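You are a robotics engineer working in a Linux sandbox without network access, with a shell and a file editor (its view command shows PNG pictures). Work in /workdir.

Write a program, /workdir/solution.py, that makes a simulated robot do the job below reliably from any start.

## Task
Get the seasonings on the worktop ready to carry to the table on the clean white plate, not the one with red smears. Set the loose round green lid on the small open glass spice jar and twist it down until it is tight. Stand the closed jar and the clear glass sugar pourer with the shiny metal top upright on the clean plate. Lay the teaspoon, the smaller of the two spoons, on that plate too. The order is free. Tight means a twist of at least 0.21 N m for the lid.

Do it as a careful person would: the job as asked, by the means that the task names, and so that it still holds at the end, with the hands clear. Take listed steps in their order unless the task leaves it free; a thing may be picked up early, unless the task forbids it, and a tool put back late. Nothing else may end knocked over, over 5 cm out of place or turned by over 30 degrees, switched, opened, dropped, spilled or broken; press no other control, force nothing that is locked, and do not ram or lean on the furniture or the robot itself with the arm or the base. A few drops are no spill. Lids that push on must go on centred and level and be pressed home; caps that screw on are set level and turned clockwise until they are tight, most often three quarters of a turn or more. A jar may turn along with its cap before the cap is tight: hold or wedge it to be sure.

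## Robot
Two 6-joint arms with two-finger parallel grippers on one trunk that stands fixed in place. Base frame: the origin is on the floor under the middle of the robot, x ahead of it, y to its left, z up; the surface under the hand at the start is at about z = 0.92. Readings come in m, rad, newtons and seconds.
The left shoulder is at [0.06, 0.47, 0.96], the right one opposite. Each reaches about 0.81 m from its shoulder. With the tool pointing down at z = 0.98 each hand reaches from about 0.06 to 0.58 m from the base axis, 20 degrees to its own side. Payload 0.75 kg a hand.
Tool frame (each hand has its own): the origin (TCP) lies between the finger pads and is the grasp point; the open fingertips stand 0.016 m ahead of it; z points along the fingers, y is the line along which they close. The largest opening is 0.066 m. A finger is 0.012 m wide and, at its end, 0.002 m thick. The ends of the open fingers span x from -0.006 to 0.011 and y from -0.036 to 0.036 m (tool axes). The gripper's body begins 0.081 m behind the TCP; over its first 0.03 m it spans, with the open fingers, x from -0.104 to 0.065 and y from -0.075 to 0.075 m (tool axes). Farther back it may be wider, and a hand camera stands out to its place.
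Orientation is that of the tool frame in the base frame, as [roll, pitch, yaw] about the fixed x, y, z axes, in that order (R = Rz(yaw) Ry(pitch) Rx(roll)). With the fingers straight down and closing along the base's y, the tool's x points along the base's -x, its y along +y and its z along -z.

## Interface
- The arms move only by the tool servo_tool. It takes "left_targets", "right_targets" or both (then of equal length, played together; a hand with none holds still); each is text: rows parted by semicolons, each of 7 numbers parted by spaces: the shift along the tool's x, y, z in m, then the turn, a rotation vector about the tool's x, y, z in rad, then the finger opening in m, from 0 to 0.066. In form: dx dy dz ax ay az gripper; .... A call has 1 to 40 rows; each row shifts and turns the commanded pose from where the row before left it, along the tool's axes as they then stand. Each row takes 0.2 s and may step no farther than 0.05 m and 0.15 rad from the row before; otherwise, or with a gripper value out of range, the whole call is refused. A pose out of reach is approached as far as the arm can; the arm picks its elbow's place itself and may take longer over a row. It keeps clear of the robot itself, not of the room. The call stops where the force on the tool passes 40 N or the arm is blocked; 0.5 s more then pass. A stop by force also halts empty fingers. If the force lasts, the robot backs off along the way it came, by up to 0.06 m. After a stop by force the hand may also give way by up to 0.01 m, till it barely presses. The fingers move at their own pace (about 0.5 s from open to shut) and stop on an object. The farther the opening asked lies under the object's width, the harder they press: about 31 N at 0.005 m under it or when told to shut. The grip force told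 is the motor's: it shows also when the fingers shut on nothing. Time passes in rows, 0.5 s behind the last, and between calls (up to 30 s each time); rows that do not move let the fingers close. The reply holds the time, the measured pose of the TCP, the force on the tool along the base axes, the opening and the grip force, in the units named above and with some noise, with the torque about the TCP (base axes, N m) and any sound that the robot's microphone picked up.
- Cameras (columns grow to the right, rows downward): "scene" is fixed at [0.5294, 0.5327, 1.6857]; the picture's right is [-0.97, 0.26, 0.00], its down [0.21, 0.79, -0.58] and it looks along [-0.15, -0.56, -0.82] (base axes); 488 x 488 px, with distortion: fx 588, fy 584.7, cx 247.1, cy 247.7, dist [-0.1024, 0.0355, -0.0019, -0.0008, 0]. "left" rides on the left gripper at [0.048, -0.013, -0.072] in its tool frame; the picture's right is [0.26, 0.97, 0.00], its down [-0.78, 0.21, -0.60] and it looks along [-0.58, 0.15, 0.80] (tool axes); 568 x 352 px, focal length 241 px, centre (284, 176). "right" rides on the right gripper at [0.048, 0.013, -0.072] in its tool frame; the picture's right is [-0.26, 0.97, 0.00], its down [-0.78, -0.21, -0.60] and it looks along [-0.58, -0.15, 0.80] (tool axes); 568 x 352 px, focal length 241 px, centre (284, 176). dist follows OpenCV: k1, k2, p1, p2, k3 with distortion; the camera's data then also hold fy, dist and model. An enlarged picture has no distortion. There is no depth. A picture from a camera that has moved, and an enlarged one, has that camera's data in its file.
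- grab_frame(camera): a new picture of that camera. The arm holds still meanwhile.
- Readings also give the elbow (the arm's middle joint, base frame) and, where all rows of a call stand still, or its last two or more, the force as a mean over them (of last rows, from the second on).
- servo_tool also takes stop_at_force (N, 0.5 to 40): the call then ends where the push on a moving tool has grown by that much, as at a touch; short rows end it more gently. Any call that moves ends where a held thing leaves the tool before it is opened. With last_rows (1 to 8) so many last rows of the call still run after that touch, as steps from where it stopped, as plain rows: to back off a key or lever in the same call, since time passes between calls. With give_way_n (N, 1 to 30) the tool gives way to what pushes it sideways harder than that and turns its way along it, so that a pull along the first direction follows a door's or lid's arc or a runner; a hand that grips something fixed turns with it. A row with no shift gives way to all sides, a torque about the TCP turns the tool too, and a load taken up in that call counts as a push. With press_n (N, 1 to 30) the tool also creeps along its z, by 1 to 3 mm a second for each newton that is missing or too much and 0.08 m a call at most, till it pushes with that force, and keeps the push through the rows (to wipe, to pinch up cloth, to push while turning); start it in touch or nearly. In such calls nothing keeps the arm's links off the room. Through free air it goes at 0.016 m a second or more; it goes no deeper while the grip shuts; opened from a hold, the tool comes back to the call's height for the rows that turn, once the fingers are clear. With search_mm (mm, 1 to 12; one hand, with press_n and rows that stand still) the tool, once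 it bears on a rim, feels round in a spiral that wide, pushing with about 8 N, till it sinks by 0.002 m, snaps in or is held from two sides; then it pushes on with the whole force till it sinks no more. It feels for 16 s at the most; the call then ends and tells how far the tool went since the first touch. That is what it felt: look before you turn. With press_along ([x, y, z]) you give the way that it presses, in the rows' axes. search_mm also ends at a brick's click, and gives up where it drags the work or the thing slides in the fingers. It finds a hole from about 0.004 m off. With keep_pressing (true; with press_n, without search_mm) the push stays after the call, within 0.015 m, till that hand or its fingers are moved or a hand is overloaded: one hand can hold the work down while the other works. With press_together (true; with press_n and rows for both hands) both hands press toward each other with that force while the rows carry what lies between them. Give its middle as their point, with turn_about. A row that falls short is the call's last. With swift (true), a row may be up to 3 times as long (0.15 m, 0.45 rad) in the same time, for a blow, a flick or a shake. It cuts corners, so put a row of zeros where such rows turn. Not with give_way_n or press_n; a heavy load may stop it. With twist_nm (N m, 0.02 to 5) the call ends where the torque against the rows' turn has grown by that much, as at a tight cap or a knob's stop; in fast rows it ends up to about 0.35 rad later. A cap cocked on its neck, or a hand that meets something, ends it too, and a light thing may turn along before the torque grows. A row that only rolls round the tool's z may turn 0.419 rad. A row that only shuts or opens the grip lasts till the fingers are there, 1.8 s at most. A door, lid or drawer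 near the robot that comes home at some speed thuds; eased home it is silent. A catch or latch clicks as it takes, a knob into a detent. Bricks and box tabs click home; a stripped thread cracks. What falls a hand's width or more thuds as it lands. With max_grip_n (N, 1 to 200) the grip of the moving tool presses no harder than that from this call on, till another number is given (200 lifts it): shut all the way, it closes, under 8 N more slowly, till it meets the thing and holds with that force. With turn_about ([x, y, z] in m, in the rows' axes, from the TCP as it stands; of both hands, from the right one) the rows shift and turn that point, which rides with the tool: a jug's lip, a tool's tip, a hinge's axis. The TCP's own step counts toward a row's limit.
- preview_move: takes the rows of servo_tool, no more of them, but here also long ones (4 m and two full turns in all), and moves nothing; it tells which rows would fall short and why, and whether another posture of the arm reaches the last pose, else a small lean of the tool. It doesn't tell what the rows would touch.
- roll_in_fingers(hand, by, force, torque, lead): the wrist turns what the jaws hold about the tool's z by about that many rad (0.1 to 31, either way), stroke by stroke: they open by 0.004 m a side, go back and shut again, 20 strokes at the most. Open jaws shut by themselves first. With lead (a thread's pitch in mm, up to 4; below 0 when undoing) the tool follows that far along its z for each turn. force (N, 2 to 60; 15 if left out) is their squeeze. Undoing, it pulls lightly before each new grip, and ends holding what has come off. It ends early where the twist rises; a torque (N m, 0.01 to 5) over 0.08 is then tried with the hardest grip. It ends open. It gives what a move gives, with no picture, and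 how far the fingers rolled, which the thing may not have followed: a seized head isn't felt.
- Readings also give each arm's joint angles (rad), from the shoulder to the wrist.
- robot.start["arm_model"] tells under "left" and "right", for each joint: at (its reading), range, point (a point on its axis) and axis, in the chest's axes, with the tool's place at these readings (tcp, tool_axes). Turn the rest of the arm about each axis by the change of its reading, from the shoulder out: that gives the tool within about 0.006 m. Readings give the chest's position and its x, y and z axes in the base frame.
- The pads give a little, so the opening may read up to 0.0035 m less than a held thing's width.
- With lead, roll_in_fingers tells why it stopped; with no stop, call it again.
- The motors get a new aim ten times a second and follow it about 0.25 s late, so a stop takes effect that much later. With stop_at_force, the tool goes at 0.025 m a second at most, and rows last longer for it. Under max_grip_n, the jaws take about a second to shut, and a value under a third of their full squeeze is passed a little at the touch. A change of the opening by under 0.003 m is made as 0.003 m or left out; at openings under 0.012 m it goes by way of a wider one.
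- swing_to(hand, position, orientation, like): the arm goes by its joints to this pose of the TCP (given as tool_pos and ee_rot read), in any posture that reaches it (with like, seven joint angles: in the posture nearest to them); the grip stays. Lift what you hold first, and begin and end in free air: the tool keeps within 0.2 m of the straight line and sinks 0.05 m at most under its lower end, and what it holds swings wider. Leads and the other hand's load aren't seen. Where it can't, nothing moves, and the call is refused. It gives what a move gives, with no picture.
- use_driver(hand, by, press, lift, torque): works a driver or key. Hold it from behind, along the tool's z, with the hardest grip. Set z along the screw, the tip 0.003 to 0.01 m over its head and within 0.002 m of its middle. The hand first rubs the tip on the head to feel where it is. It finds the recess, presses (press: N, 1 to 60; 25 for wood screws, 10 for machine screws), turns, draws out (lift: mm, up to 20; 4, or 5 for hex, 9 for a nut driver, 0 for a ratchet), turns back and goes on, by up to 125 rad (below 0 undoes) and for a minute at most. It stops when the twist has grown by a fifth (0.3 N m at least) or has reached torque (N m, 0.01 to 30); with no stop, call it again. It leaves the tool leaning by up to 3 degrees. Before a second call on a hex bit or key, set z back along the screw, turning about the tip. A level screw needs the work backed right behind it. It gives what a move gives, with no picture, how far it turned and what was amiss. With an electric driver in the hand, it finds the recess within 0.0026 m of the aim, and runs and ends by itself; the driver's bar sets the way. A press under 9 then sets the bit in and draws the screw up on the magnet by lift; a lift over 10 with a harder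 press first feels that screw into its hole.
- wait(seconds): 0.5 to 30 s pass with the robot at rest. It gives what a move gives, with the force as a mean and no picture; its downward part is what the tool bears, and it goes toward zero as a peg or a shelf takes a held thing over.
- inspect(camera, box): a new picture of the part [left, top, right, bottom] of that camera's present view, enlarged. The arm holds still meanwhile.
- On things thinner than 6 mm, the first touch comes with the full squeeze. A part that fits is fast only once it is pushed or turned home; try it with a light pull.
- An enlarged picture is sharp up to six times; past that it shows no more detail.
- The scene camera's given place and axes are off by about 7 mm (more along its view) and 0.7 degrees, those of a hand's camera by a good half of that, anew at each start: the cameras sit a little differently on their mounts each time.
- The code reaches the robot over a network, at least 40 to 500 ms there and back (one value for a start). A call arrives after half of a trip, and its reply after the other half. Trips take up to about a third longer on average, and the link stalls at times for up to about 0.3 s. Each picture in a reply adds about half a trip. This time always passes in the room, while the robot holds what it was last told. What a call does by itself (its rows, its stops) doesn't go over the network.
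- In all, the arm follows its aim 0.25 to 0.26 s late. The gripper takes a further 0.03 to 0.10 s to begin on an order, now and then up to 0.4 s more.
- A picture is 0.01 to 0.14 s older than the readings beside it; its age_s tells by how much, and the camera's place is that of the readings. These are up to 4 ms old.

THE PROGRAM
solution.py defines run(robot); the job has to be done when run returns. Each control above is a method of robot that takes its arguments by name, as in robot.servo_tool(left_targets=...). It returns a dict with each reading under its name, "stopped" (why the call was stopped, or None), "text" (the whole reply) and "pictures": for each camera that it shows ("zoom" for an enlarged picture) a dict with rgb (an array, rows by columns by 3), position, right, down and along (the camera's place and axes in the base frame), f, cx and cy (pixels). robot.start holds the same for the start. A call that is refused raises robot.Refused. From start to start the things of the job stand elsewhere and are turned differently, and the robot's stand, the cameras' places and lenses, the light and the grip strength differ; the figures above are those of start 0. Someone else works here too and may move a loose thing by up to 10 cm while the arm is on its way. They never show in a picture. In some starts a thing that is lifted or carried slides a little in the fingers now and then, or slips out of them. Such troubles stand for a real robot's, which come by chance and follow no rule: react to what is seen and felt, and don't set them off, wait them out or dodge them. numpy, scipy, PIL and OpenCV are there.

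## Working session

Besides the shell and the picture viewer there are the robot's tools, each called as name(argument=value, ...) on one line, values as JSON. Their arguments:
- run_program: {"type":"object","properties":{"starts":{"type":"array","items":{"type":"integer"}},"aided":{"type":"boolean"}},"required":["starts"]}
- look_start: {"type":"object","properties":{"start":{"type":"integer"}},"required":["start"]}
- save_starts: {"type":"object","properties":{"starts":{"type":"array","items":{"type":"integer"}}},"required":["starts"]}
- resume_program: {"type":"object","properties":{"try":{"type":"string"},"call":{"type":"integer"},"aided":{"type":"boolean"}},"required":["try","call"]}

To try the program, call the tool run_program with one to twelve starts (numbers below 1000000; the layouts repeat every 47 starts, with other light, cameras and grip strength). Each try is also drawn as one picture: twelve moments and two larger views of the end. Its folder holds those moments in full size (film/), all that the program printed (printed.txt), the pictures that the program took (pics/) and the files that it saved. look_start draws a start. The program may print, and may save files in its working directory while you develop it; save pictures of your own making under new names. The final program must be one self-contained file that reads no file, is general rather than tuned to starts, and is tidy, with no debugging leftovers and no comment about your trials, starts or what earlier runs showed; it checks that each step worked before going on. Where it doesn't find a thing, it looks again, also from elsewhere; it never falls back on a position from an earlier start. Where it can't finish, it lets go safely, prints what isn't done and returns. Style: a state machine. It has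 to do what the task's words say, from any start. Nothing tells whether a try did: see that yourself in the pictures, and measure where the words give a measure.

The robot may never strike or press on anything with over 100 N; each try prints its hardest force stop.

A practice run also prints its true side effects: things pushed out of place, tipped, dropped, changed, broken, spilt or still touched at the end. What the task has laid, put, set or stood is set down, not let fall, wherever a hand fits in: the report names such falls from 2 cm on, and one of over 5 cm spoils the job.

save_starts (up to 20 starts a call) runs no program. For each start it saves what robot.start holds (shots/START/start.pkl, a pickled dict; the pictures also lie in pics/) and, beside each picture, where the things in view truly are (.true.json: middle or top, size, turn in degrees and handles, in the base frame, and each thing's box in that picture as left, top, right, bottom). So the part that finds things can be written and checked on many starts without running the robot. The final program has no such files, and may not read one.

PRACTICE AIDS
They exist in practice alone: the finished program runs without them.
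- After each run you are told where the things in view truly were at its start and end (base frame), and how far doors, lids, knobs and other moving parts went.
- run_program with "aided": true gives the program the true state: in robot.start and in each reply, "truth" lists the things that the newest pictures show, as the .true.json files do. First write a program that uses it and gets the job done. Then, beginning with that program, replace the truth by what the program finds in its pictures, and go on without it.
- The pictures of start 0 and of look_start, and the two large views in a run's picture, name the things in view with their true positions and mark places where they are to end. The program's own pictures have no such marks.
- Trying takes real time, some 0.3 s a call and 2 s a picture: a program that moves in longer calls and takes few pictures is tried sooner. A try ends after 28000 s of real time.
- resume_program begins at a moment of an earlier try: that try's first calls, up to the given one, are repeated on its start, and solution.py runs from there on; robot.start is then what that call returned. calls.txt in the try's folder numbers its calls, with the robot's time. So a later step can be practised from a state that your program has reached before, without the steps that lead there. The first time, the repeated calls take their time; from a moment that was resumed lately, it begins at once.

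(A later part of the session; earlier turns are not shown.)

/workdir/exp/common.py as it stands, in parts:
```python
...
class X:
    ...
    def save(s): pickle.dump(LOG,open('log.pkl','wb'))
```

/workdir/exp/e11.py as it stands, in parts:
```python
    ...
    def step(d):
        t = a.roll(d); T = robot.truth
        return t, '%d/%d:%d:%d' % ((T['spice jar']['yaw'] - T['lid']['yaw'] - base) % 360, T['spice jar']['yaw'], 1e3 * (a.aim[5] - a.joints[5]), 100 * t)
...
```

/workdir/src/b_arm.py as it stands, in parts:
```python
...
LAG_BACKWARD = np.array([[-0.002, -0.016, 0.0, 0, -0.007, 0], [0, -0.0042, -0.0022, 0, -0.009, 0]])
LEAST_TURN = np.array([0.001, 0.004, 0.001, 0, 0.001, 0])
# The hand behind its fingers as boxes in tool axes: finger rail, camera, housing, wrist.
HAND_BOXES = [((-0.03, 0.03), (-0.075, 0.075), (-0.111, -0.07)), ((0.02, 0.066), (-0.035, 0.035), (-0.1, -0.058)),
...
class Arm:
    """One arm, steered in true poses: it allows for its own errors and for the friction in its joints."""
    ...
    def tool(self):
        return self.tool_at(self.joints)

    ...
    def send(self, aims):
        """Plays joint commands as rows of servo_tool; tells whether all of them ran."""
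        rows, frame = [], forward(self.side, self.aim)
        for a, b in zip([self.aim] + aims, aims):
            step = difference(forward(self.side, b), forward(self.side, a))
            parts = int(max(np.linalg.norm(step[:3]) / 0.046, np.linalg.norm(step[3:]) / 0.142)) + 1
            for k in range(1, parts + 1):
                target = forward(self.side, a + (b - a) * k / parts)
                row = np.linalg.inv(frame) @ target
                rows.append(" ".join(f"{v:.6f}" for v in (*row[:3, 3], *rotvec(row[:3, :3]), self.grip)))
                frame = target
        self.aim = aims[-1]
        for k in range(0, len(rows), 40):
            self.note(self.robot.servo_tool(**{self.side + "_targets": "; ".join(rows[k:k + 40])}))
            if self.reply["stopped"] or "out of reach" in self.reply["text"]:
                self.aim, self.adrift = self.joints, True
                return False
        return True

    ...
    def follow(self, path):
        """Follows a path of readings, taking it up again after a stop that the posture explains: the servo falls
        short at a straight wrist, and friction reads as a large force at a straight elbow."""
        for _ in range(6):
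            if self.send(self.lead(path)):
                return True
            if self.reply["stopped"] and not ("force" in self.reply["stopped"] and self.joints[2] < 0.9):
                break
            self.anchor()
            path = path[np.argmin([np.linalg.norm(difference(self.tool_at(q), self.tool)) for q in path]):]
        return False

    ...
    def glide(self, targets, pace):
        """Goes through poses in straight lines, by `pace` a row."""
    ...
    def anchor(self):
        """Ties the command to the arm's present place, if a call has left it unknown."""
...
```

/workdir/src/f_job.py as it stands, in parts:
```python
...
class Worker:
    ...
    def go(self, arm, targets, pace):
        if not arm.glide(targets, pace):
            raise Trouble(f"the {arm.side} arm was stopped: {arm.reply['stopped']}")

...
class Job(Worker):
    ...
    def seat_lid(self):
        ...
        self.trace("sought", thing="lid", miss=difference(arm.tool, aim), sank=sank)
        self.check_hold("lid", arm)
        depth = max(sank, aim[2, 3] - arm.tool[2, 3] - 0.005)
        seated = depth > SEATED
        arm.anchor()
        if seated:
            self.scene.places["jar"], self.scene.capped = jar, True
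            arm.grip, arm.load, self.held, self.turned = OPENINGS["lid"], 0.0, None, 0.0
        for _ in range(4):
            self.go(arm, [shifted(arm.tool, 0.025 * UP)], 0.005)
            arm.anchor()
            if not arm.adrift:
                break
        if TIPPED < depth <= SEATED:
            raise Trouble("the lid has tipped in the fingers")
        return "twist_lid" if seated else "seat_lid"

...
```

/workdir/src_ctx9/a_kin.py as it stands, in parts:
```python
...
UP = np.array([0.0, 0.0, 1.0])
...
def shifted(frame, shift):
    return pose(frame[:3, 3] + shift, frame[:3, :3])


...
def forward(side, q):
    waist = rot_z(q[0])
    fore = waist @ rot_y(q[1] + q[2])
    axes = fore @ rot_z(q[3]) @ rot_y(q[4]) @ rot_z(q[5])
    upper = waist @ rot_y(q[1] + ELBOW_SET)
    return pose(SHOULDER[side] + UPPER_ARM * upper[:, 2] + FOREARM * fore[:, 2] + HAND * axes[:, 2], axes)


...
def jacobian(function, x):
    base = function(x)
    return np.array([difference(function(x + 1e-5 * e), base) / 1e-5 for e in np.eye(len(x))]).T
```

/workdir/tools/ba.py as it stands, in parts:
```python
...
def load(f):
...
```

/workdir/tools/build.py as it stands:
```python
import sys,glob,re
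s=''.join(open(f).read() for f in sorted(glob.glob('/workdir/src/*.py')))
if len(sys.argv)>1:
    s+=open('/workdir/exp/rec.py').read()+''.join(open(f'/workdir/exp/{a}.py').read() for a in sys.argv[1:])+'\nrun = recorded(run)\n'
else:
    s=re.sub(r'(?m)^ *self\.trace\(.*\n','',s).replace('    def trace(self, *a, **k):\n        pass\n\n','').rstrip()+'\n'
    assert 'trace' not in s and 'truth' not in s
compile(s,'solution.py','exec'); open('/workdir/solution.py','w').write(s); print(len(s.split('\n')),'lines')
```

```bash
cd /workdir && cat src/a_kin.py; cat tools/sum.py; cat tools/mc.py
```

```text
"""Puts the teaspoon, the sugar pourer and the closed spice jar on the clean plate.

The arms calibrate themselves on the grain of the worktop, find the things by their shapes
and colours in the hand cameras, and work through the job as a state machine (class Job).
Lengths are in m, angles in rad; poses are 4 x 4 matrices in the base frame.
"""
import collections
import contextlib
import copy
import itertools

import cv2
import numpy as np
from scipy import ndimage
from scipy.spatial.transform import Rotation

TABLE = 0.92
OPEN = 0.066
SHOULDER = {"left": np.array([0.06, 0.47, 0.96]), "right": np.array([0.06, -0.47, 0.96])}
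UPPER_ARM, FOREARM, HAND, ELBOW_SET = 0.30594, 0.3, 0.1997, 0.1974
JOINT_LOW = np.array([-2.5, -1.7, 0.33, -2.0, -1.7, -2.93])
JOINT_HIGH = np.array([2.5, 1.25, 2.9, 2.0, 2.12, 2.93])
UP = np.array([0.0, 0.0, 1.0])


# ---------------------------------------------------------------- geometry

def rot_y(a):
    c, s = np.cos(a), np.sin(a)
    return np.array([[c, 0, s], [0, 1, 0], [-s, 0, c]])


def rot_z(a):
    c, s = np.cos(a), np.sin(a)
    return np.array([[c, -s, 0], [s, c, 0], [0, 0, 1]])


def rot(vector):
    return cv2.Rodrigues(np.asarray(vector, float))[0]


def rotvec(matrix):
    return Rotation.from_matrix(matrix).as_rotvec()


def pose(position=(0, 0, 0), axes=np.eye(3)):
    out = np.eye(4)
    out[:3, :3], out[:3, 3] = axes, position
    return out


def apply(frame, points):
    return np.asarray(points) @ frame[:3, :3].T + frame[:3, 3]


def shifted(frame, shift):
    return pose(frame[:3, 3] + shift, frame[:3, :3])


def difference(a, b):
    """Shift and turn that lead from pose b to pose a, in base axes."""
    return np.r_[a[:3, 3] - b[:3, 3], rotvec(a[:3, :3] @ b[:3, :3].T)]


def wrap(angle):
    return (angle + np.pi) % (2 * np.pi) - np.pi


def heading(angle):
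    return np.array([np.cos(angle), np.sin(angle), 0.0])


def tool_axes(azimuth, pitch, roll=0.0):
    """Fingers straight down at pitch 0, level toward the azimuth at pitch pi / 2."""
    return rot_z(azimuth) @ rot_y(np.pi - pitch) @ rot_z(roll)


def forward(side, q):
    waist = rot_z(q[0])
    fore = waist @ rot_y(q[1] + q[2])
    axes = fore @ rot_z(q[3]) @ rot_y(q[4]) @ rot_z(q[5])
    upper = waist @ rot_y(q[1] + ELBOW_SET)
    return pose(SHOULDER[side] + UPPER_ARM * upper[:, 2] + FOREARM * fore[:, 2] + HAND * axes[:, 2], axes)


def inverse(side, frame):
    """Joint angles for a tool pose, with the forearm rolled least; None if it is too far."""
    wrist = frame[:3, 3] - HAND * frame[:3, 2] - SHOULDER[side]
    cosine = (wrist @ wrist - UPPER_ARM ** 2 - FOREARM ** 2) / (2 * UPPER_ARM * FOREARM)
    if abs(cosine) > 1:
        return None
    bend = np.arccos(cosine)
    waist = np.arctan2(wrist[1], wrist[0])
    upper = (np.arctan2(np.hypot(*wrist[:2]), wrist[2])
             - np.arctan2(FOREARM * np.sin(bend), UPPER_ARM + FOREARM * cosine))
    m = (rot_z(waist) @ rot_y(upper + bend)).T @ frame[:3, :3]
    s = 1 if m[0, 2] >= 0 else -1
    return np.array([waist, upper - ELBOW_SET, bend + ELBOW_SET, np.arctan2(s * m[1, 2], s * m[0, 2]),
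                     s * np.arccos(np.clip(m[2, 2], -1, 1)), np.arctan2(s * m[2, 1], -s * m[2, 0])])


def jacobian(function, x):
    base = function(x)
    return np.array([difference(function(x + 1e-5 * e), base) / 1e-5 for e in np.eye(len(x))]).T


"""one-paragraph summary of runs: moves, alarms, lid data, worst errors"""
exec(open('/workdir/tools/lib.py').read())
for d in sys.argv[1:]:
    if not os.path.exists(d+'/log.pkl'): continue
    M=marks(d); o=[]; off=frame_offset(d); worst={}
    for m in M:
        n=m['name']; t=m['truth'].get(NAMES.get(m.get('thing')))
        if n=='surveyed' and not m['ok']: o.append('BADCAL')
        if n=='plan' and m['arm']: o.append('%s:%s%.0f'%(m['thing'][:3],m['arm'][0],m['cost']))
        if n=='moved': o.append('MOVED %s@%d(%.0f,%.0f)'%(m['thing'][:3],m['call'],*m['shift'][:2]))
        if n=='state' and m['state']=='recover': o.append('RECOVER@%d'%m['call'])
        if n=='trouble' and 'Trouble' not in m['text'][-150:]: o.append('EXC '+m['text'][-300:])
        if n=='state' and m['state']=='undo_lid': o.append('UNDO@%d'%m['call'])
        if n=='refused': o.append('refused@%d'%m['call'])
        if n=='sought': o.append('sank%.0f'%(m['sank']*1e3))
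        if n=='lid': o.append('f%.0f'%(m['floor']*1e3))
        if n=='stroke': o.append('T%.1f:%d'%(m.get('turned',0),max(m['torques'])))
        if n=='at grasp' and np.linalg.norm(m['miss'][:3])>.003: o.append('miss%.0f@%d'%(np.linalg.norm(m['miss'][:3])*1e3,m['call']))
        if n=='down' and abs(m['miss'][2])>.003: o.append('down%+.0f@%d'%(m['miss'][2]*1e3,m['call']))
        if n=='carried' and m['thing']=='spoon' and m['width']<.003: o.append('rolled')
        if n=='again' and t:
            e=np.linalg.norm(m['place'][:2]-off[:2]-t['centre'][:2])*1e3
            if e>6 or m['score']<.4: o.append('again %s@%d %.2f/%.0f'%(m['thing'][:3],m['call'],m['score'],e))
    T=M[-1]['truth']
    print(d[5:],' '.join(o),'| tilts',[T[NAMES[k]]['tilt'] for k in('spoon','jar','pourer','lid')],'lid-jar %.0f'%(1e3*(T['lid']['centre'][2]-T['spice jar']['centre'][2])))
"""planner Monte Carlo: one thing displaced 5-10 cm just before it is first taken"""
src=open('/workdir/tools/dry.py').read().split("if __name__")[0]; exec(src)
class MC(Dry):
    def setup(s,rng,who):
        s.rng,s.who=rng,who
    def nudge(s,name):
        if s.who!=name: return False
        s.who=None; sc=s.scene
        for _ in range(300):
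            p=sc.places[name]+s.rng.uniform(.05,.1)*heading(s.rng.uniform(0,7))+(name=='spoon')*s.rng.uniform(-.5,.5)*UP
            cyl=cylinders(name,pose([p[0],p[1],TABLE],rot_z(p[2])))
            g=min(sc.gap(np.array([x,y,TABLE]),sc.solids([name]))-r for x,y,r,_ in cyl)
            if g>.008 and (cyl[:,0]-.6*cyl[:,2]).min()>sc.edge: break
        else: return False
        s.out.append('NUDGE %s->(%.3f %.3f)'%(name,p[0],p[1])); sc.shift(name,p); return True
    def transfer(s,name,goals,arms,bound=TOO_COSTLY):
        if s.nudge(name) or s.nudge('plate'): return True
        return Dry.transfer(s,name,goals,arms,bound)
    def steady_jar(s):
        if s.nudge('jar') or s.nudge('lid'): return 'choose'
        return Dry.steady_jar(s)
a,b=map(int,sys.argv[1:3])
for seed in range(a,b):
    rng=np.random.default_rng(seed); n=seed%40; j=MC(n); j.setup(rng,sys.argv[3] if len(sys.argv)>3 else THINGS[(seed//40+seed)%5])
    import io
    with contextlib.redirect_stdout(io.StringIO()) as f: j.work('choose')
    print(seed,n,'FAIL' if j.out[-1:]!=['OK'] or 'NOLID' in ' '.join(j.out) else 'ok',' | '.join(j.out),f.getvalue().replace('\n',' '),flush=True)
```

```bash
cd /workdir && python3 - <<'E'
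from PIL import Image
d='runs/038_start5027/pics/'
n=['151_left','152_right','168_left','169_right','217_left','218_right']
im=Image.new('RGB',(568*2,352*3))
for i,a in enumerate(n): im.paste(Image.open(d+a+'.png'),(568*(i%2),352*(i//2)))
im.save('/tmp/a.png')
import json
for a in n: 
    j=json.load(open(d+a+'.json')); print(a,[round(x,4) for x in j['position']],[round(x,3) for x in j['along']])
E
```

```text
151_left [0.3472, -0.0682, 0.9542] [0.541, -0.645, 0.539]
152_right [0.3541, -0.1011, 1.1245] [0.563, -0.21, -0.799]
168_left [0.3461, -0.0684, 0.953] [0.519, -0.657, 0.546]
169_right [0.3508, -0.0916, 1.1167] [0.581, -0.174, -0.795]
217_left [0.3471, -0.0686, 0.9544] [0.534, -0.647, 0.545]
218_right [0.351, -0.1035, 1.1142] [0.564, -0.208, -0.799]
```

View /tmp/a.png

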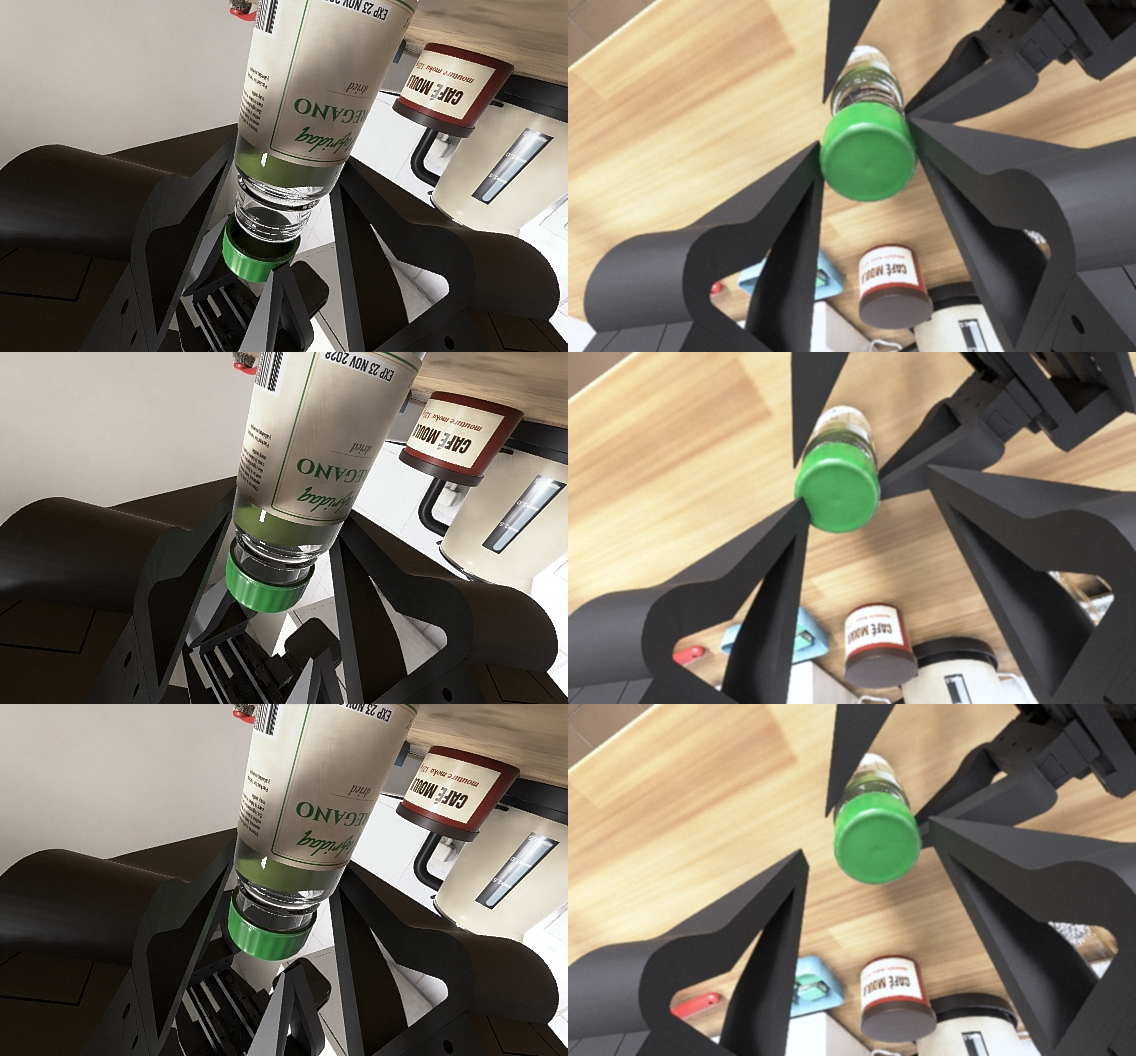

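```bash
cd /workdir && cat src/a_kin.py > solution.py && cat >> solution.py <<'E'
def joints(reply,side='right'):
    q = np.delete(reply[side + "_joint angles"], 2) * ([-1, 1, 1, -1, 1, -1] if side == "left" else 1)
    slopes = jacobian(lambda x: forward(side, x), q)[:3]
    return q + np.linalg.pinv(slopes) @ (reply[side + "_tool_pos"] - forward(side, q)[:3, 3])
def run(robot):
    np.set_printoptions(suppress=True,precision=4,linewidth=200)
    r=robot.start
    print(r['text'][:1800])
    for i in range(3):
        q=joints(r); here=forward('right',q); print('q',q,here[:3,3])
        try:
            r=robot.swing_to(hand='right',position=here[:3,3].tolist(),orientation=Rotation.from_matrix(here[:3,:3]).as_euler('xyz').tolist(),like=list(r['right_joint angles']))
            print('ok'); break
        except robot.Refused as e:
            print('refused',e)
        r=robot.servo_tool(right_targets='0 0 -0.01 0 0 0 0.054;0 0 -0.015 0 0 0 0.054;0 0 0 0 0 0 0.054')
        print(r['text'][:200])
E
```

```text
(no output)
```

resume_program(try="038_start5027", call=131, aided=true)

```text
start 5027: the program ran to its end; ended at 270 s after 5 calls; force stops 0; side effects: spice jar is still touched; picture: runs/040_start5027/film.png
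truly, at the start (base frame, m): teaspoon middle [0.386, -0.023, 0.927], turned -119.0 degrees; side plate middle [0.4, 0.218, 0.93], turned 106.0 degrees; spice jar middle [0.503, -0.233, 0.97], turned 168.0 degrees; sugar pourer middle [0.631, -0.003, 0.987], turned -66.0 degrees; lid middle [0.48, -0.3, 0.929], turned -90.0 degrees; tumbler middle [0.605, 0.245, 0.966], turned -90.0 degrees; coffee tin lid middle [0.655, -0.195, 0.988], turned -90.0 degrees; dishwasher tablet middle [0.597, -0.292, 0.931], turned -86.0 degrees; spoon middle [0.4, 0.5, 0.929], turned -90.0 degrees; ground coffee tin middle [0.655, -0.195, 0.955], turned -90.0 degrees; mug middle [0.648, 0.125, 0.967], turned 155.0 degrees; dishwasher tablet middle [0.596, -0.333, 0.931], turned -96.0 degrees
truly, at the end (base frame, m): teaspoon middle [0.355, 0.207, 0.938], turned 101.0 degrees; side plate middle [0.4, 0.218, 0.93], turned 106.0 degrees; spice jar middle [0.406, -0.122, 0.97], turned -177.0 degrees; sugar pourer middle [0.631, -0.003, 0.987], turned -66.0 degrees; lid middle [0.406, -0.122, 1.018], turned -123.0 degrees; coffee tin lid middle [0.655, -0.195, 0.988], turned -90.0 degrees; dishwasher tablet middle [0.597, -0.292, 0.931], turned -86.0 degrees; ground coffee tin middle [0.655, -0.195, 0.955], turned -90.0 degrees; dishwasher tablet middle [0.596, -0.333, 0.931], turned -96.0 degrees; tablet dish middle [0.615, -0.33, 0.934], turned -90.0 degrees; dishwasher tablet middle [0.635, -0.31, 0.931], turned -82.0 degrees; top drawer middle [0.564, -0.007, 0.724], slid to 0.0 (shut 0.0, open 0.585); dishwasher tablet middle [0.632, -0.362, 0.931], turned -102.0 degrees; kettle switch middle [0.743, -0.193, 0.958], turned to 0.0 degrees (shut 0.0, open 14.0); mug middle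 [0.648, 0.125, 0.967], turned 155.0 degrees; kitchen scale tare button middle [0.749, 0.03, 0.939], slid to -0.0 (shut 0.0, open 0.002)
truly, parts that move: kitchen scale tare button slides from 0 (shut) to 2 (open) mm: -0 at the start, -0 to -0 on the way, -0 at the end; top drawer slides from 0 (shut) to 585 (open) mm: 0 at the start, 0 to 0 on the way, 0 at the end; kettle switch turns from 0 (shut) to 14 (open) degrees: 0 at the start, 0 to 0 on the way, 0 at the end; left hot plate heat dial turns from 210 (shut) to 0 (open) degrees: 210 at the start, 210 to 210 on the way, 210 at the end; store cupboard drawer slides from 0 (shut) to 585 (open) mm: 0 at the start, 0 to 0 on the way, 0 at the end
clock: 266.2
left_tool_pos: [0.3931, -0.1249, 0.9974]
left_ee_rot: [-2.632, 1.52, 2.586]
left_contact_force: [0.4, 0.0, 2.5]
left_mean force: [0.12, -0.74, 2.52]
left_torque: [-0.02, 0.04, -0.03]
left_gripper_width: 0.0405
left_gripper_force: 31.3
left_joint angles: [1.059, 0.642, 0.0, 1.485, -0.01, -0.511, 0.031]
left_elbow: [0.171, 0.272, 1.165]
right_tool_pos: [0.3987, -0.1149, 1.028]
right_ee_rot: [3.027, 0.052, 2.918]
right_contact_force: [-9.1, -10.9, 22.1]
right_mean force: [3.44, 3.58, 15.61]
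right_torque: [-1.18, 0.74, -0.04]
right_gripper_width: 0.038
right_gripper_force: 32.6
right_joint angles: [0.803, 0.377, 0.0, 1.164, 0.016, 1.475, 1.023]
right_elbow: [0.1749, -0.3511, 1.2171]
right joints allow a turn about the tool's z of: [1.92, -4.014]
the right tool went since the first touch: [-0.0005, 0.0009, -0.001]
chest position: [-0.0004, -0.0001, 0.96]
chest axes: [[1.0, 0.0, 0.0005], [0.0, 1.0, 0.0001], [-0.0005, -0.0001, 1.0]]
q [0.8026 0.3759 1.1646 0.0158 1.4761 1.023 ] [ 0.3987 -0.1149  1.028 ]
refused it found no way there; nothing moved
clock: 267.7
left_tool_pos: [0.3946, -0.1238, 0.9972]
left_ee_rot: [-2.775, 1.525, 2.445]
left_contact_force: [1.5, -3.7, 4.2]
left_torque: [0.29, 0.21, 0.06]
left_gripper_width: 0.0405
left_gripper_f
q [0.8084 0.4145 1.1038 0.0191 1.535  1.021 ] [ 0.3977 -0.1109  1.0273]
refused it found no way there; nothing moved
clock: 269.2
left_tool_pos: [0.3945, -0.1237, 0.9972]
left_ee_rot: [-2.773, 1.526, 2.445]
left_contact_force: [1.5, -3.3, 4.2]
left_torque: [0.3, 0.22, 0.07]
left_gripper_width: 0.0405
left_gripper_fo
q [0.8088 0.4119 1.0261 0.0193 1.6161 1.021 ] [ 0.3954 -0.1129  1.0517]
ok
```

```bash
cd /workdir && cat src/a_kin.py src/b_arm.py > solution.py && cat >> solution.py <<'E'
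def run(robot):
    np.set_printoptions(suppress=True,precision=4,linewidth=200)
    arm=Arm(robot,'right'); arm.grip=0.054
    def show(w): 
        r=arm.reply; print(w,r['clock'],np.array(r['right_tool_pos']),r['right_ee_rot'],r['right_contact_force'],arm.joints,'adrift',arm.adrift,r['stopped'],'L',r['left_tool_pos'],r['left_contact_force'])
    show('start')
    arm.anchor(); show('anchor')
    for i in range(4):
        arm.glide([shifted(arm.tool,0.025*UP)],0.005); show('up')
        arm.anchor(); show('anchor')
        if not arm.adrift: break
E
```

```text
(no output)
```

resume_program(try="038_start5027", call=131, aided=true)

```text
start 5027: the program ran to its end; ended at 277 s after 9 calls; force stops 0; side effects: spice jar is still touched; spice jar/cap is still touched; picture: runs/041_start5027/film.png
truly, at the start (base frame, m): teaspoon middle [0.386, -0.023, 0.927], turned -119.0 degrees; side plate middle [0.4, 0.218, 0.93], turned 106.0 degrees; spice jar middle [0.503, -0.233, 0.97], turned 168.0 degrees; sugar pourer middle [0.631, -0.003, 0.987], turned -66.0 degrees; lid middle [0.48, -0.3, 0.929], turned -90.0 degrees; tumbler middle [0.605, 0.245, 0.966], turned -90.0 degrees; coffee tin lid middle [0.655, -0.195, 0.988], turned -90.0 degrees; dishwasher tablet middle [0.597, -0.292, 0.931], turned -86.0 degrees; spoon middle [0.4, 0.5, 0.929], turned -90.0 degrees; ground coffee tin middle [0.655, -0.195, 0.955], turned -90.0 degrees; mug middle [0.648, 0.125, 0.967], turned 155.0 degrees; dishwasher tablet middle [0.596, -0.333, 0.931], turned -96.0 degrees
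truly, at the end (base frame, m): teaspoon middle [0.355, 0.207, 0.938], turned 101.0 degrees; side plate middle [0.4, 0.218, 0.93], turned 106.0 degrees; spice jar middle [0.409, -0.121, 0.97], turned -177.0 degrees; sugar pourer middle [0.631, -0.003, 0.987], turned -66.0 degrees; lid middle [0.41, -0.116, 1.022], turned -111.0 degrees; coffee tin lid middle [0.655, -0.195, 0.988], turned -90.0 degrees; ground coffee tin middle [0.655, -0.195, 0.955], turned -90.0 degrees; dishwasher tablet middle [0.597, -0.292, 0.931], turned -86.0 degrees; dishwasher tablet middle [0.596, -0.333, 0.931], turned -96.0 degrees; tablet dish middle [0.615, -0.33, 0.934], turned -90.0 degrees; dishwasher tablet middle [0.635, -0.31, 0.931], turned -82.0 degrees; dishwasher tablet middle [0.632, -0.362, 0.931], turned -102.0 degrees; mug middle [0.648, 0.125, 0.967], turned 155.0 degrees; kettle switch middle [0.743, -0.193, 0.958], turned to 0.0 degrees (shut 0.0, open 14.0); kitchen scale tare button middle [0.749, 0.03, 0.939], slid to -0.0 (shut 0.0, open 0.002); tumbler middle [0.605, 0.245, 0.966], turned -90.0 degrees
truly, parts that move: kettle switch turns from 0 (shut) to 14 (open) degrees: 0 at the start, 0 to 0 on the way, 0 at the end; kitchen scale tare button slides from 0 (shut) to 2 (open) mm: -0 at the start, -0 to -0 on the way, -0 at the end
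start 266.2 [ 0.3987 -0.1149  1.028 ] [3.027, 0.052, 2.918] [-9.1, -10.9, 22.1] [0.8026 0.3759 1.1646 0.0158 1.4761 1.023 ] adrift True None L [0.3931, -0.1249, 0.9974] [0.4, 0.0, 2.5]
anchor 266.2 [ 0.3987 -0.1149  1.028 ] [3.027, 0.052, 2.918] [-9.1, -10.9, 22.1] [0.8026 0.3759 1.1646 0.0158 1.4761 1.023 ] adrift True None L [0.3931, -0.1249, 0.9974] [0.4, 0.0, 2.5]
up 268.7 [ 0.4004 -0.1079  1.0347] [3.042, 0.04, 2.929] [-16.3, -18.4, -10.2] [0.8095 0.4202 1.071  0.0168 1.5463 1.019 ] adrift True None L [0.3959, -0.1231, 0.9971] [-0.3, 0.6, 2.7]
anchor 268.7 [ 0.4004 -0.1079  1.0347] [3.042, 0.04, 2.929] [-16.3, -18.4, -10.2] [0.8095 0.4202 1.071  0.0168 1.5463 1.019 ] adrift True None L [0.3959, -0.1231, 0.9971] [-0.3, 0.6, 2.7]
up 271.2 [ 0.4038 -0.1035  1.0395] [3.065, 0.026, 2.929] [-16.2, -20.0, -11.3] [0.8098 0.469  0.9747 0.0189 1.6187 1.023 ] adrift True None L [0.3968, -0.1227, 0.9975] [1.1, 1.1, 2.4]
anchor 271.2 [ 0.4038 -0.1035  1.0395] [3.065, 0.026, 2.929] [-16.2, -20.0, -11.3] [0.8098 0.469  0.9747 0.0189 1.6187 1.023 ] adrift True None L [0.3968, -0.1227, 0.9975] [1.1, 1.1, 2.4]
up 273.7 [ 0.4083 -0.102   1.0437] [3.089, 0.012, 2.923] [-21.5, -24.8, -14.5] [0.8062 0.5207 0.8734 0.0171 1.6971 1.025 ] adrift True None L [0.3977, -0.1219, 0.9976] [1.2, 1.3, 3.3]
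anchor 273.7 [ 0.4083 -0.102   1.0437] [3.089, 0.012, 2.923] [-21.5, -24.8, -14.5] [0.8062 0.5207 0.8734 0.0171 1.6971 1.025 ] adrift True None L [0.3977, -0.1219, 0.9976] [1.2, 1.3, 3.3]
up 276.3 [ 0.4113 -0.098   1.0493] [3.107, 0.002, 2.927] [-15.2, -16.2, -8.1] [0.8067 0.5784 0.7553 0.0192 1.7788 1.025 ] adrift True None L [0.3982, -0.1215, 0.9976] [1.1, 0.4, 2.9]
anchor 276.3 [ 0.4113 -0.098   1.0493] [3.107, 0.002, 2.927] [-15.2, -16.2, -8.1] [0.8067 0.5784 0.7553 0.0192 1.7788 1.025 ] adrift True None L [0.3982, -0.1215, 0.9976] [1.1, 0.4, 2.9]
```

```bash
cd /workdir && cp final_v1.py solution.py && cat exp/rec.py | head -60 && cat > /tmp/s.py <<'E'
import pickle,numpy as np,glob,os
np.set_printoptions(suppress=True,linewidth=220,precision=1)
for d in sorted(glob.glob('runs/03[1-9]_*')+glob.glob('runs/02[2-7]_*')):
    if not os.path.exists(d+'/log.pkl'): continue
    L=pickle.load(open(d+'/log.pkl','rb'))[1:]
    clock=0
    for i,(name,k,r) in enumerate(L):
        if name=='servo_tool' and 'search_mm' in k:
            p0=np.array(r['right_tool_pos']); o=[]
            for name2,k2,r2 in L[i+1:i+14]:
                if name2=='mark':
                    if k2['name']=='refused': o.append('R')
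                    if k2['name']=='state': break
                elif name2=='swing_to': o.append('A')
                elif name2=='servo_tool': o.append(str(((np.array(r2['right_tool_pos'])-p0)*1e3).round(0)))
            print(d[5:],'%.0fs'%(r['clock']-clock),np.round(r['right_contact_force']),(np.array(r.get('the right tool went since the first touch',[0,0,0]))*1e3).round(0),' '.join(o))
        if name!='mark' and 'clock' in r: clock=r['clock']
E
python3 /tmp/s.py
```

```text
# ---- development only
import pickle, copy, traceback
np.set_printoptions(suppress=True, linewidth=200, precision=2)
LOG = []
def mark(name, **k): LOG.append(('mark', dict(k, name=name), {}))
class Rec:
    def __init__(s, robot):
        s.r = robot; s.start = robot.start; s.Refused = robot.Refused; s.truth = {}; s.keep('start', {}, robot.start)
    def keep(s, n, k, r):
        c = dict(r); c['pictures'] = {}
        for t in r.get('truth') or []: s.truth[t['name']] = t
        if n != 'start':
            for cam, p in (r.get('pictures') or {}).items():
                p = dict(p); p['png'] = cv2.imencode('.png', np.asarray(p.pop('rgb')))[1]; c['pictures'][cam] = p
        LOG.append((n, k, c))
    def __getattr__(s, n):
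        f = getattr(s.r, n)
        def call(**k):
            try: r = f(**k)
            except s.Refused as e:
                mark('refused', call_name=n, text=str(e), truth=s.truth, places={}, tools=[]); raise
            s.keep(n, k, r); return r
        return call
def recorded(f):
    def run(robot):
        try: f(Rec(robot))
        except Exception: print(traceback.format_exc()[-900:])
        finally: pickle.dump(LOG, open('log.pkl', 'wb'))
    return run
022_start23 16s [-0. -1.  1.] [ -2.  -1. -12.] R [-1. -1. 34.] A
022_start24 7s [1. 3. 5.] [  0.   2. -11.] R [ 0. -1. 30.] A
022_start27 18s [ 2.  0. 19.] [ 0.  2. -2.] A [-2. -2. 26.]
022_start27 9s [-5. -5. -4.] [ -2.  -2. -11.] R [-0. -1. 28.] A
022_start28 6s [-2. -3. -2.] [  1.   1. -10.] R [ 0.  0. 26.] A
022_start29 5s [-4. -6. -5.] [ -2.  -2. -12.] R [ 1.  0. 27.] A
022_start31 8s [-6. -7. -5.] [ -2.   0. -10.] R [-0.  0. 30.] A
024_start3 8s [14. 14. 14.] [ -0.   2. -12.] R [-0. -1. 30.] A
024_start32 10s [-5. -5. -4.] [ -0.   1. -11.] R [ 0. -0. 26.] A
024_start33 19s [ 2.  6. 20.] [ 3.  2. -1.] A [-0.  0. 22.]
024_start34 18s [ 2. 10.  7.] [-5. -3. -1.] A [-1. -0. 24.]
024_start37 8s [7. 6. 8.] [ -0.  -1. -12.] R [-1. -1. 31.] A
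024_start8 6s [-5. -6. -4.] [ -1.  -0. -11.] A [-1. -0. 25.]
027_start12 5s [ 1. -0.  1.] [  1.   1. -11.] R [-0. -0. 31.] A
027_start35 15s [ 7. 10.  9.] [  1.  -2. -10.] R [-0. -0. 28.] A
027_start36 18s [12. 20. 20.] [ 1.  0. -2.] R [ 1. -7. 15.] A
027_start38 19s [-15. -21.   5.] [ 2.  1. -2.] R [ 1.  4. 16.] A
027_start39 4s [ 1. -0. -0.] [ -1.  -0. -11.] R [ 0. -0. 23.] A
027_start7 18s [13. 24. 19.] [-4. -2. -0.] A [-1. -0. 27.]
031_start0 11s [-4. -4. -4.] [  3.   4. -12.] A [-0. -0. 24.]
031_start13 11s [12. 13. 12.] [  1.  -1. -13.] R [ 1.  0. 22.] A
031_start2 18s [ -4. -13.  19.] [ 3.  4. -2.] R [-3.  8. 11.] R [-2. 12. 26.] A
031_start21 7s [11. 13. 13.] [  2.   3. -11.] A [-1.  0. 23.]
031_start30 8s [13. 15. 13.] [  1.   2. -10.] R [-1. -0. 22.] A
031_start5 5s [-3. -2. -2.] [-0.  2. -9.] R [ 0. -0. 25.] A
031_start5 8s [0. 0. 0.] [ -0.   2. -11.] R [ 1.  1. 24.] A
032_start100 15s [5. 5. 6.] [ -3.  -4. -13.] R [-1. -1. 30.] A
032_start101 14s [11. 12. 12.] [ -4.  -6. -12.] R [ 0. -0. 26.] A
032_start102 19s [15. 21. 21.] [ 1.  0. -1.] A [-0.  0. 21.]
032_start103 16s [ 8. 10. 11.] [ 3.  1. -9.] A [ 0. -0. 23.]
032_start103 18s [16. 24. 19.] [-2. -1. -1.] A [-0.  0. 25.]
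032_start104 10s [-3. -1.  0.] [-2.  0. -7.] A [ 1. -1. 23.]
032_start104 18s [17. 24. 18.] [-1. -0. -0.] A [-0. -1. 26.]
032_start105 7s [3. 3. 3.] [  1.   2. -10.] A [-1. -1. 24.]
033_start108 14s [5. 4. 4.] [ -3.  -2. -12.] A [-1. -1. 26.]
033_start109 12s [-5. -6. -4.] [ -3.  -5. -12.] R [-1. -0. 29.] A
033_start110 7s [10. 13. 12.] [  1.   2. -12.] R [-1. -0. 30.] A
033_start112 19s [12. 20. 19.] [ 3.  2. -1.] A [-1.  0. 22.]
033_start113 10s [0. 0. 2.] [  2.   1. -11.] R [ 1.  1. 24.] A
033_start114 13s [ 9.  9. 10.] [ -4.  -5. -12.] A [-0. -0. 22.]
034_start117 9s [-7. -6. -4.] [ -1.  -2. -12.] R [ 0. -0. 27.] A
034_start118 18s [-4. -5. -3.] [ -0.   3. -12.] R [ 0. -0. 28.] A
034_start119 16s [11. 11. 13.] [ -2.  -3. -12.] A [-1. -1. 21.]
034_start121 7s [5. 5. 5.] [  1.   3. -10.] R [-1. -1. 32.] A
034_start122 19s [16. 16. 26.] [-5. -3. -1.] R [-1. -3. 15.] A
034_start123 9s [7. 8. 7.] [ -3.   1. -12.] R [-1. -1. 32.] A
035_start119 19s [-4. -5. 27.] [ 3.  2. -1.] A [-1. -1. 20.]
035_start123 18s [ -7. -14.  18.] [ 3.  3. -1.] R [-0.  9.  9.] R [ 1. 13. 21.] A
035_start124 9s [10. 13. 11.] [ -3.  -2. -12.] R [-0.  1. 25.] A
035_start125 9s [1. 3. 3.] [ -4.  -3. -12.] R [ 0.  1. 30.] A
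035_start126 7s [12. 12. 12.] [  1.   2. -11.] A [-0. -1. 24.]
035_start25 18s [-11.  -4.   9.] [ 3.  2. -1.] A [-1. -0. 22.]
036_start127 19s [-13. -21.   4.] [ 4.  3. -1.] A [ 0.  0. 25.]
036_start128 7s [-10. -10.  -7.] [  2.  -0. -11.] R [-0. -0. 31.] A
036_start129 15s [ 6. 11. 11.] [  0.   1. -11.] R [ 0.  1. 28.] A
036_start130 18s [ 7. 13. 22.] [-2. -2. -1.] A [-0.  0. 23.]
036_start131 19s [ 4.  6. 18.] [ 4.  3. -1.] A [-1. -0. 24.]
036_start132 6s [6. 6. 8.] [  1.   1. -12.] R [-0. -0. 29.] A
039_start46 19s [13.  9. 19.] [-2. -0. -2.] A [-0. -0. 22.]
039_start5027 10s [5. 7. 7.] [ -3.  -1. -12.] R [-1. -0. 31.] A
```

```bash
cd /workdir && cat tools/resume.py; cat exp/dev.py | head -50; cat > /tmp/s2.py <<'E'
import pickle,numpy as np,glob,os
np.set_printoptions(suppress=True,linewidth=220,precision=2)
for d in sorted(glob.glob('runs/03[1-9]_*')+glob.glob('runs/02[2-7]_*')):
    if not os.path.exists(d+'/log.pkl'): continue
    L=pickle.load(open(d+'/log.pkl','rb'))[1:]; n=0; st=''
    for i,(name,k,r) in enumerate(L):
        if name=='mark':
            if k['name']=='state': st=k['state']
            continue
        n+=1
        if r.get('stopped') and 'force' in r['stopped']:
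            s='left' if 'left_targets' in k else 'right'
            print(d[5:],n,st,s,r['stopped'][:20],len(k[s+'_targets'].split(';')),np.delete(r[s+'_joint angles'],2),np.round(r[s+'_contact_force']))
E
python3 /tmp/s2.py
```

```text
"""python3 tools/resume.py RUN STATE_CALL exp... : dev build that restores the job's state of that call (as SNAP / job)"""
import sys,subprocess,base64
exec(open('/workdir/tools/lib.py').read())
d,call=sys.argv[1],int(sys.argv[2])
M=[m for m in marks(d,'state') if m['call']<=call][-1]
print('state',M['state'],'at call',M['call'])
open('/workdir/exp/snap.py','w').write('SNAP = %r\nSTATE = %r\ndef run(robot):\n    restore(robot, SNAP).work(STATE)\n'%(base64.b64encode(M['snap']).decode(),M['state']))
subprocess.run(['python3','/workdir/tools/build.py','dev','snap']+sys.argv[3:])
import base64
def _state(self):
    side = lambda a: a and a.side
    def own(a): 
        d = {n: v for n, v in a.__dict__.items() if n not in ('robot', 'reply', 'plain_view')}
        v = a.plain_view; d['pv'] = v and dict(lens=v.lens, mount=v.mount, slack=v.slack, shape=v.clear.shape); return d
    return pickle.dumps(dict(scene=copy.deepcopy(self.scene.__dict__), own={o.side: own(o) for o in (self.camera, *self.arms)},
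        job={n: v for n, v in self.__dict__.items() if n not in ('robot', 'arms', 'left', 'right', 'camera', 'scene', 'held', 'lid_move')},
        lid_move=self.lid_move and dict(self.lid_move.__dict__, arm='right'),
        held=self.held and dict(self.held.__dict__, arm=self.held.arm.side)))
def _trace(self, what, **k):
    if what == 'state':
        try: k['snap'] = _state(self)
        except Exception as e: k['snap_error'] = str(e)
    k['truth'] = copy.deepcopy(self.robot.truth); k['tools'] = [a.tool for a in self.arms]; k['places'] = dict(self.scene.places)
    mark(what, **k)
Worker.trace = _trace
_look = Worker.look
def _logged_look(self, owner, *more, **kw):
    v = _look(self, owner, *more, **kw); LOG[-1][2]['view'] = dict(eye=v.eye, axes=v.axes, clear=np.packbits(v.clear > 0), wood=list(owner.wood), joints=v.joints); return v
Worker.look = _logged_look
def restore(robot, snap):
    s = pickle.loads(base64.b64decode(snap)); j = Job(robot)
    j.scene.__dict__.update(s['scene']); j.__dict__.update(s['job'])
    for o in (j.camera, *j.arms):
        d = s['own'][o.side]; pv = d.pop('pv'); o.__dict__.update(d)
        if o is not j.camera: o.note(robot.start)
        if pv: v = o.plain_view = View.__new__(View); v.__dict__.update(pv, owner=o, clear=np.ones(pv['shape']))
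    if s.get('lid_move'):
        j.lid_move = Move(0); j.lid_move.__dict__.update(s['lid_move']); j.lid_move.arm = j.right
    if s['held']:
        j.held = Move(0); j.held.__dict__.update(s['held']); j.held.arm = j.left if s['held']['arm'] == 'left' else j.right
    return j
024_start37 254 recover left stopped in row 2 (le 2 [ 1.04  0.61  1.08  0.04  0.5  -0.04] [-1.  1. -1.]
034_start119 401 stand_pourer left stopped in row 2 (le 2 [ 0.73 -0.23  2.05 -0.29  0.45  0.22] [-2.  4. -4.]
039_start46 249 stand_pourer left stopped in row 9 (le 35 [ 0.79  0.91  0.68 -1.11  0.43  1.1 ] [-18.  20.  -0.]
039_start46 251 stand_pourer left stopped in row 9 (le 35 [ 0.79  0.91  0.68 -1.1   0.44  1.1 ] [-19.  20.  -1.]
039_start46 253 stand_pourer left stopped in row 9 (le 35 [ 0.79  0.9   0.68 -1.11  0.43  1.11] [-18.  19.   0.]
039_start46 255 stand_pourer left stopped in row 9 (le 35 [ 0.79  0.9   0.68 -1.11  0.44  1.1 ] [-18.  20.  -0.]
039_start46 257 stand_pourer left stopped in row 9 (le 35 [ 0.79  0.91  0.68 -1.11  0.43  1.1 ] [-18.  20.   0.]
039_start46 259 stand_pourer left stopped in row 9 (le 35 [ 0.79  0.91  0.67 -1.1   0.42  1.09] [-19.  19.   1.]
039_start46 298 stand_pourer left stopped in row 9 (le 36 [ 0.8   0.89  0.7  -1.15  0.43  1.14] [-18.  20.  -0.]
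039_start46 300 stand_pourer left stopped in row 5 (le 30 [ 0.81  0.85  0.78 -1.25  0.45  1.26] [-18.  19.  -0.]
```

```bash
cd /workdir && cp -r src src_ctx10 && python3 - <<'E'
p='src/b_arm.py'; s=open(p).read()
a='''            parts = int(max(np.linalg.norm(step[:3]) / 0.046, np.linalg.norm(step[3:]) / 0.142)) + 1
'''
b='''            bend = abs(b[2] - a[2]) * (min(a[2], b[2]) < STRAIGHT_ELBOW)
            parts = int(max(np.linalg.norm(step[:3]) / 0.046, np.linalg.norm(step[3:]) / 0.142, bend / 0.03)) + 1
'''
assert a in s; s=s.replace(a,b)
a='''LEAST_TURN = np.array([0.001, 0.004, 0.001, 0, 0.001, 0])
'''
b=a+'''# Under this angle the elbow is turned slowly, as friction in the joints then reads as a large force on the tool.
STRAIGHT_ELBOW = 0.95
'''
assert a in s; s=s.replace(a,b)
a='self.joints[2] < 0.9)'; assert a in s; s=s.replace(a,'self.joints[2] < STRAIGHT_ELBOW)')
open(p,'w').write(s)
p='src/f_job.py'; s=open(p).read()
a='''        for _ in range(4):
            self.go(arm, [shifted(arm.tool, 0.025 * UP)], 0.005)
'''
b='''        # Pressing may have left the command far below the hand: it rises till it is free to be anchored.
        for high in [shifted(arm.tool, rise * UP) for rise in (0.03, 0.055, 0.08, 0.105)]:
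            self.go(arm, [high], 0.005)
'''
assert a in s; s=s.replace(a,b); open(p,'w').write(s)
E
python3 tools/resume.py runs/039_start46 237
```

```text
1776 lines
state stand_pourer at call 237
```

resume_program(try="039_start46", call=237, aided=true)

```text
start 46: the program ran to its end; ended at 656 s after 189 calls; force stops 27, the hardest at 40 N; side effects: none; picture: runs/042_start46/film.png
truly, at the start (base frame, m): teaspoon middle [0.317, -0.032, 0.927], turned -8.0 degrees; side plate middle [0.371, 0.137, 0.93], turned -4.0 degrees; spice jar middle [0.451, -0.09, 0.97], turned -66.0 degrees; sugar pourer middle [0.644, -0.014, 0.987], turned 71.0 degrees; lid middle [0.43, -0.25, 0.929], turned -90.0 degrees; coffee tin lid middle [0.605, -0.145, 0.988], turned -90.0 degrees; dishwasher tablet middle [0.547, -0.242, 0.931], turned -86.0 degrees; ground coffee tin middle [0.605, -0.145, 0.955], turned -90.0 degrees; dishwasher tablet middle [0.546, -0.283, 0.931], turned -96.0 degrees; tumbler middle [0.555, 0.295, 0.966], turned -90.0 degrees; mug middle [0.598, 0.175, 0.967], turned 155.0 degrees; tablet dish middle [0.565, -0.28, 0.934], turned -90.0 degrees; dishwasher tablet middle [0.585, -0.26, 0.931], turned -82.0 degrees; dishwasher tablet middle [0.582, -0.312, 0.931], turned -102.0 degrees
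truly, at the end (base frame, m): teaspoon middle [0.325, 0.131, 0.938], turned 89.0 degrees; side plate middle [0.371, 0.137, 0.93], turned -4.0 degrees; spice jar middle [0.381, 0.176, 0.976], turned -49.0 degrees; sugar pourer middle [0.376, 0.108, 0.994], turned 98.0 degrees; lid middle [0.381, 0.176, 1.021], turned 64.0 degrees; spoon middle [0.35, 0.55, 0.929], turned -90.0 degrees
truly, parts that move: kitchen scale tare button slides from 0 (shut) to 2 (open) mm: -0 at the start, -0 to -0 on the way, -0 at the end; kettle lid turns from 0 (shut) to 82 (open) degrees: -0 at the start, -0 to -0 on the way, -0 at the end; kettle switch turns from 0 (shut) to 14 (open) degrees: 0 at the start, 0 to 0 on the way, 0 at the end; top drawer slides from 0 (shut) to 585 (open) mm: 0 at the start, 0 to 0 on the way, 0 at the end; left hot plate heat dial turns from 210 (shut) to 0 (open) degrees: 210 at the start, 210 to 210 on the way, 210 at the end; second drawer slides from 0 (shut) to 585 (open) mm: 0 at the start, 0 to 0 on the way, 0 at the end; store cupboard drawer slides from 0 (shut) to 585 (open) mm: 0 at the start, 0 to 0 on the way, 0 at the end
In stand_pourer: the left arm was stopped: None.
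In stand_pourer: the left arm was stopped: None.
In stand_pourer: the right arm was stopped: None.
```

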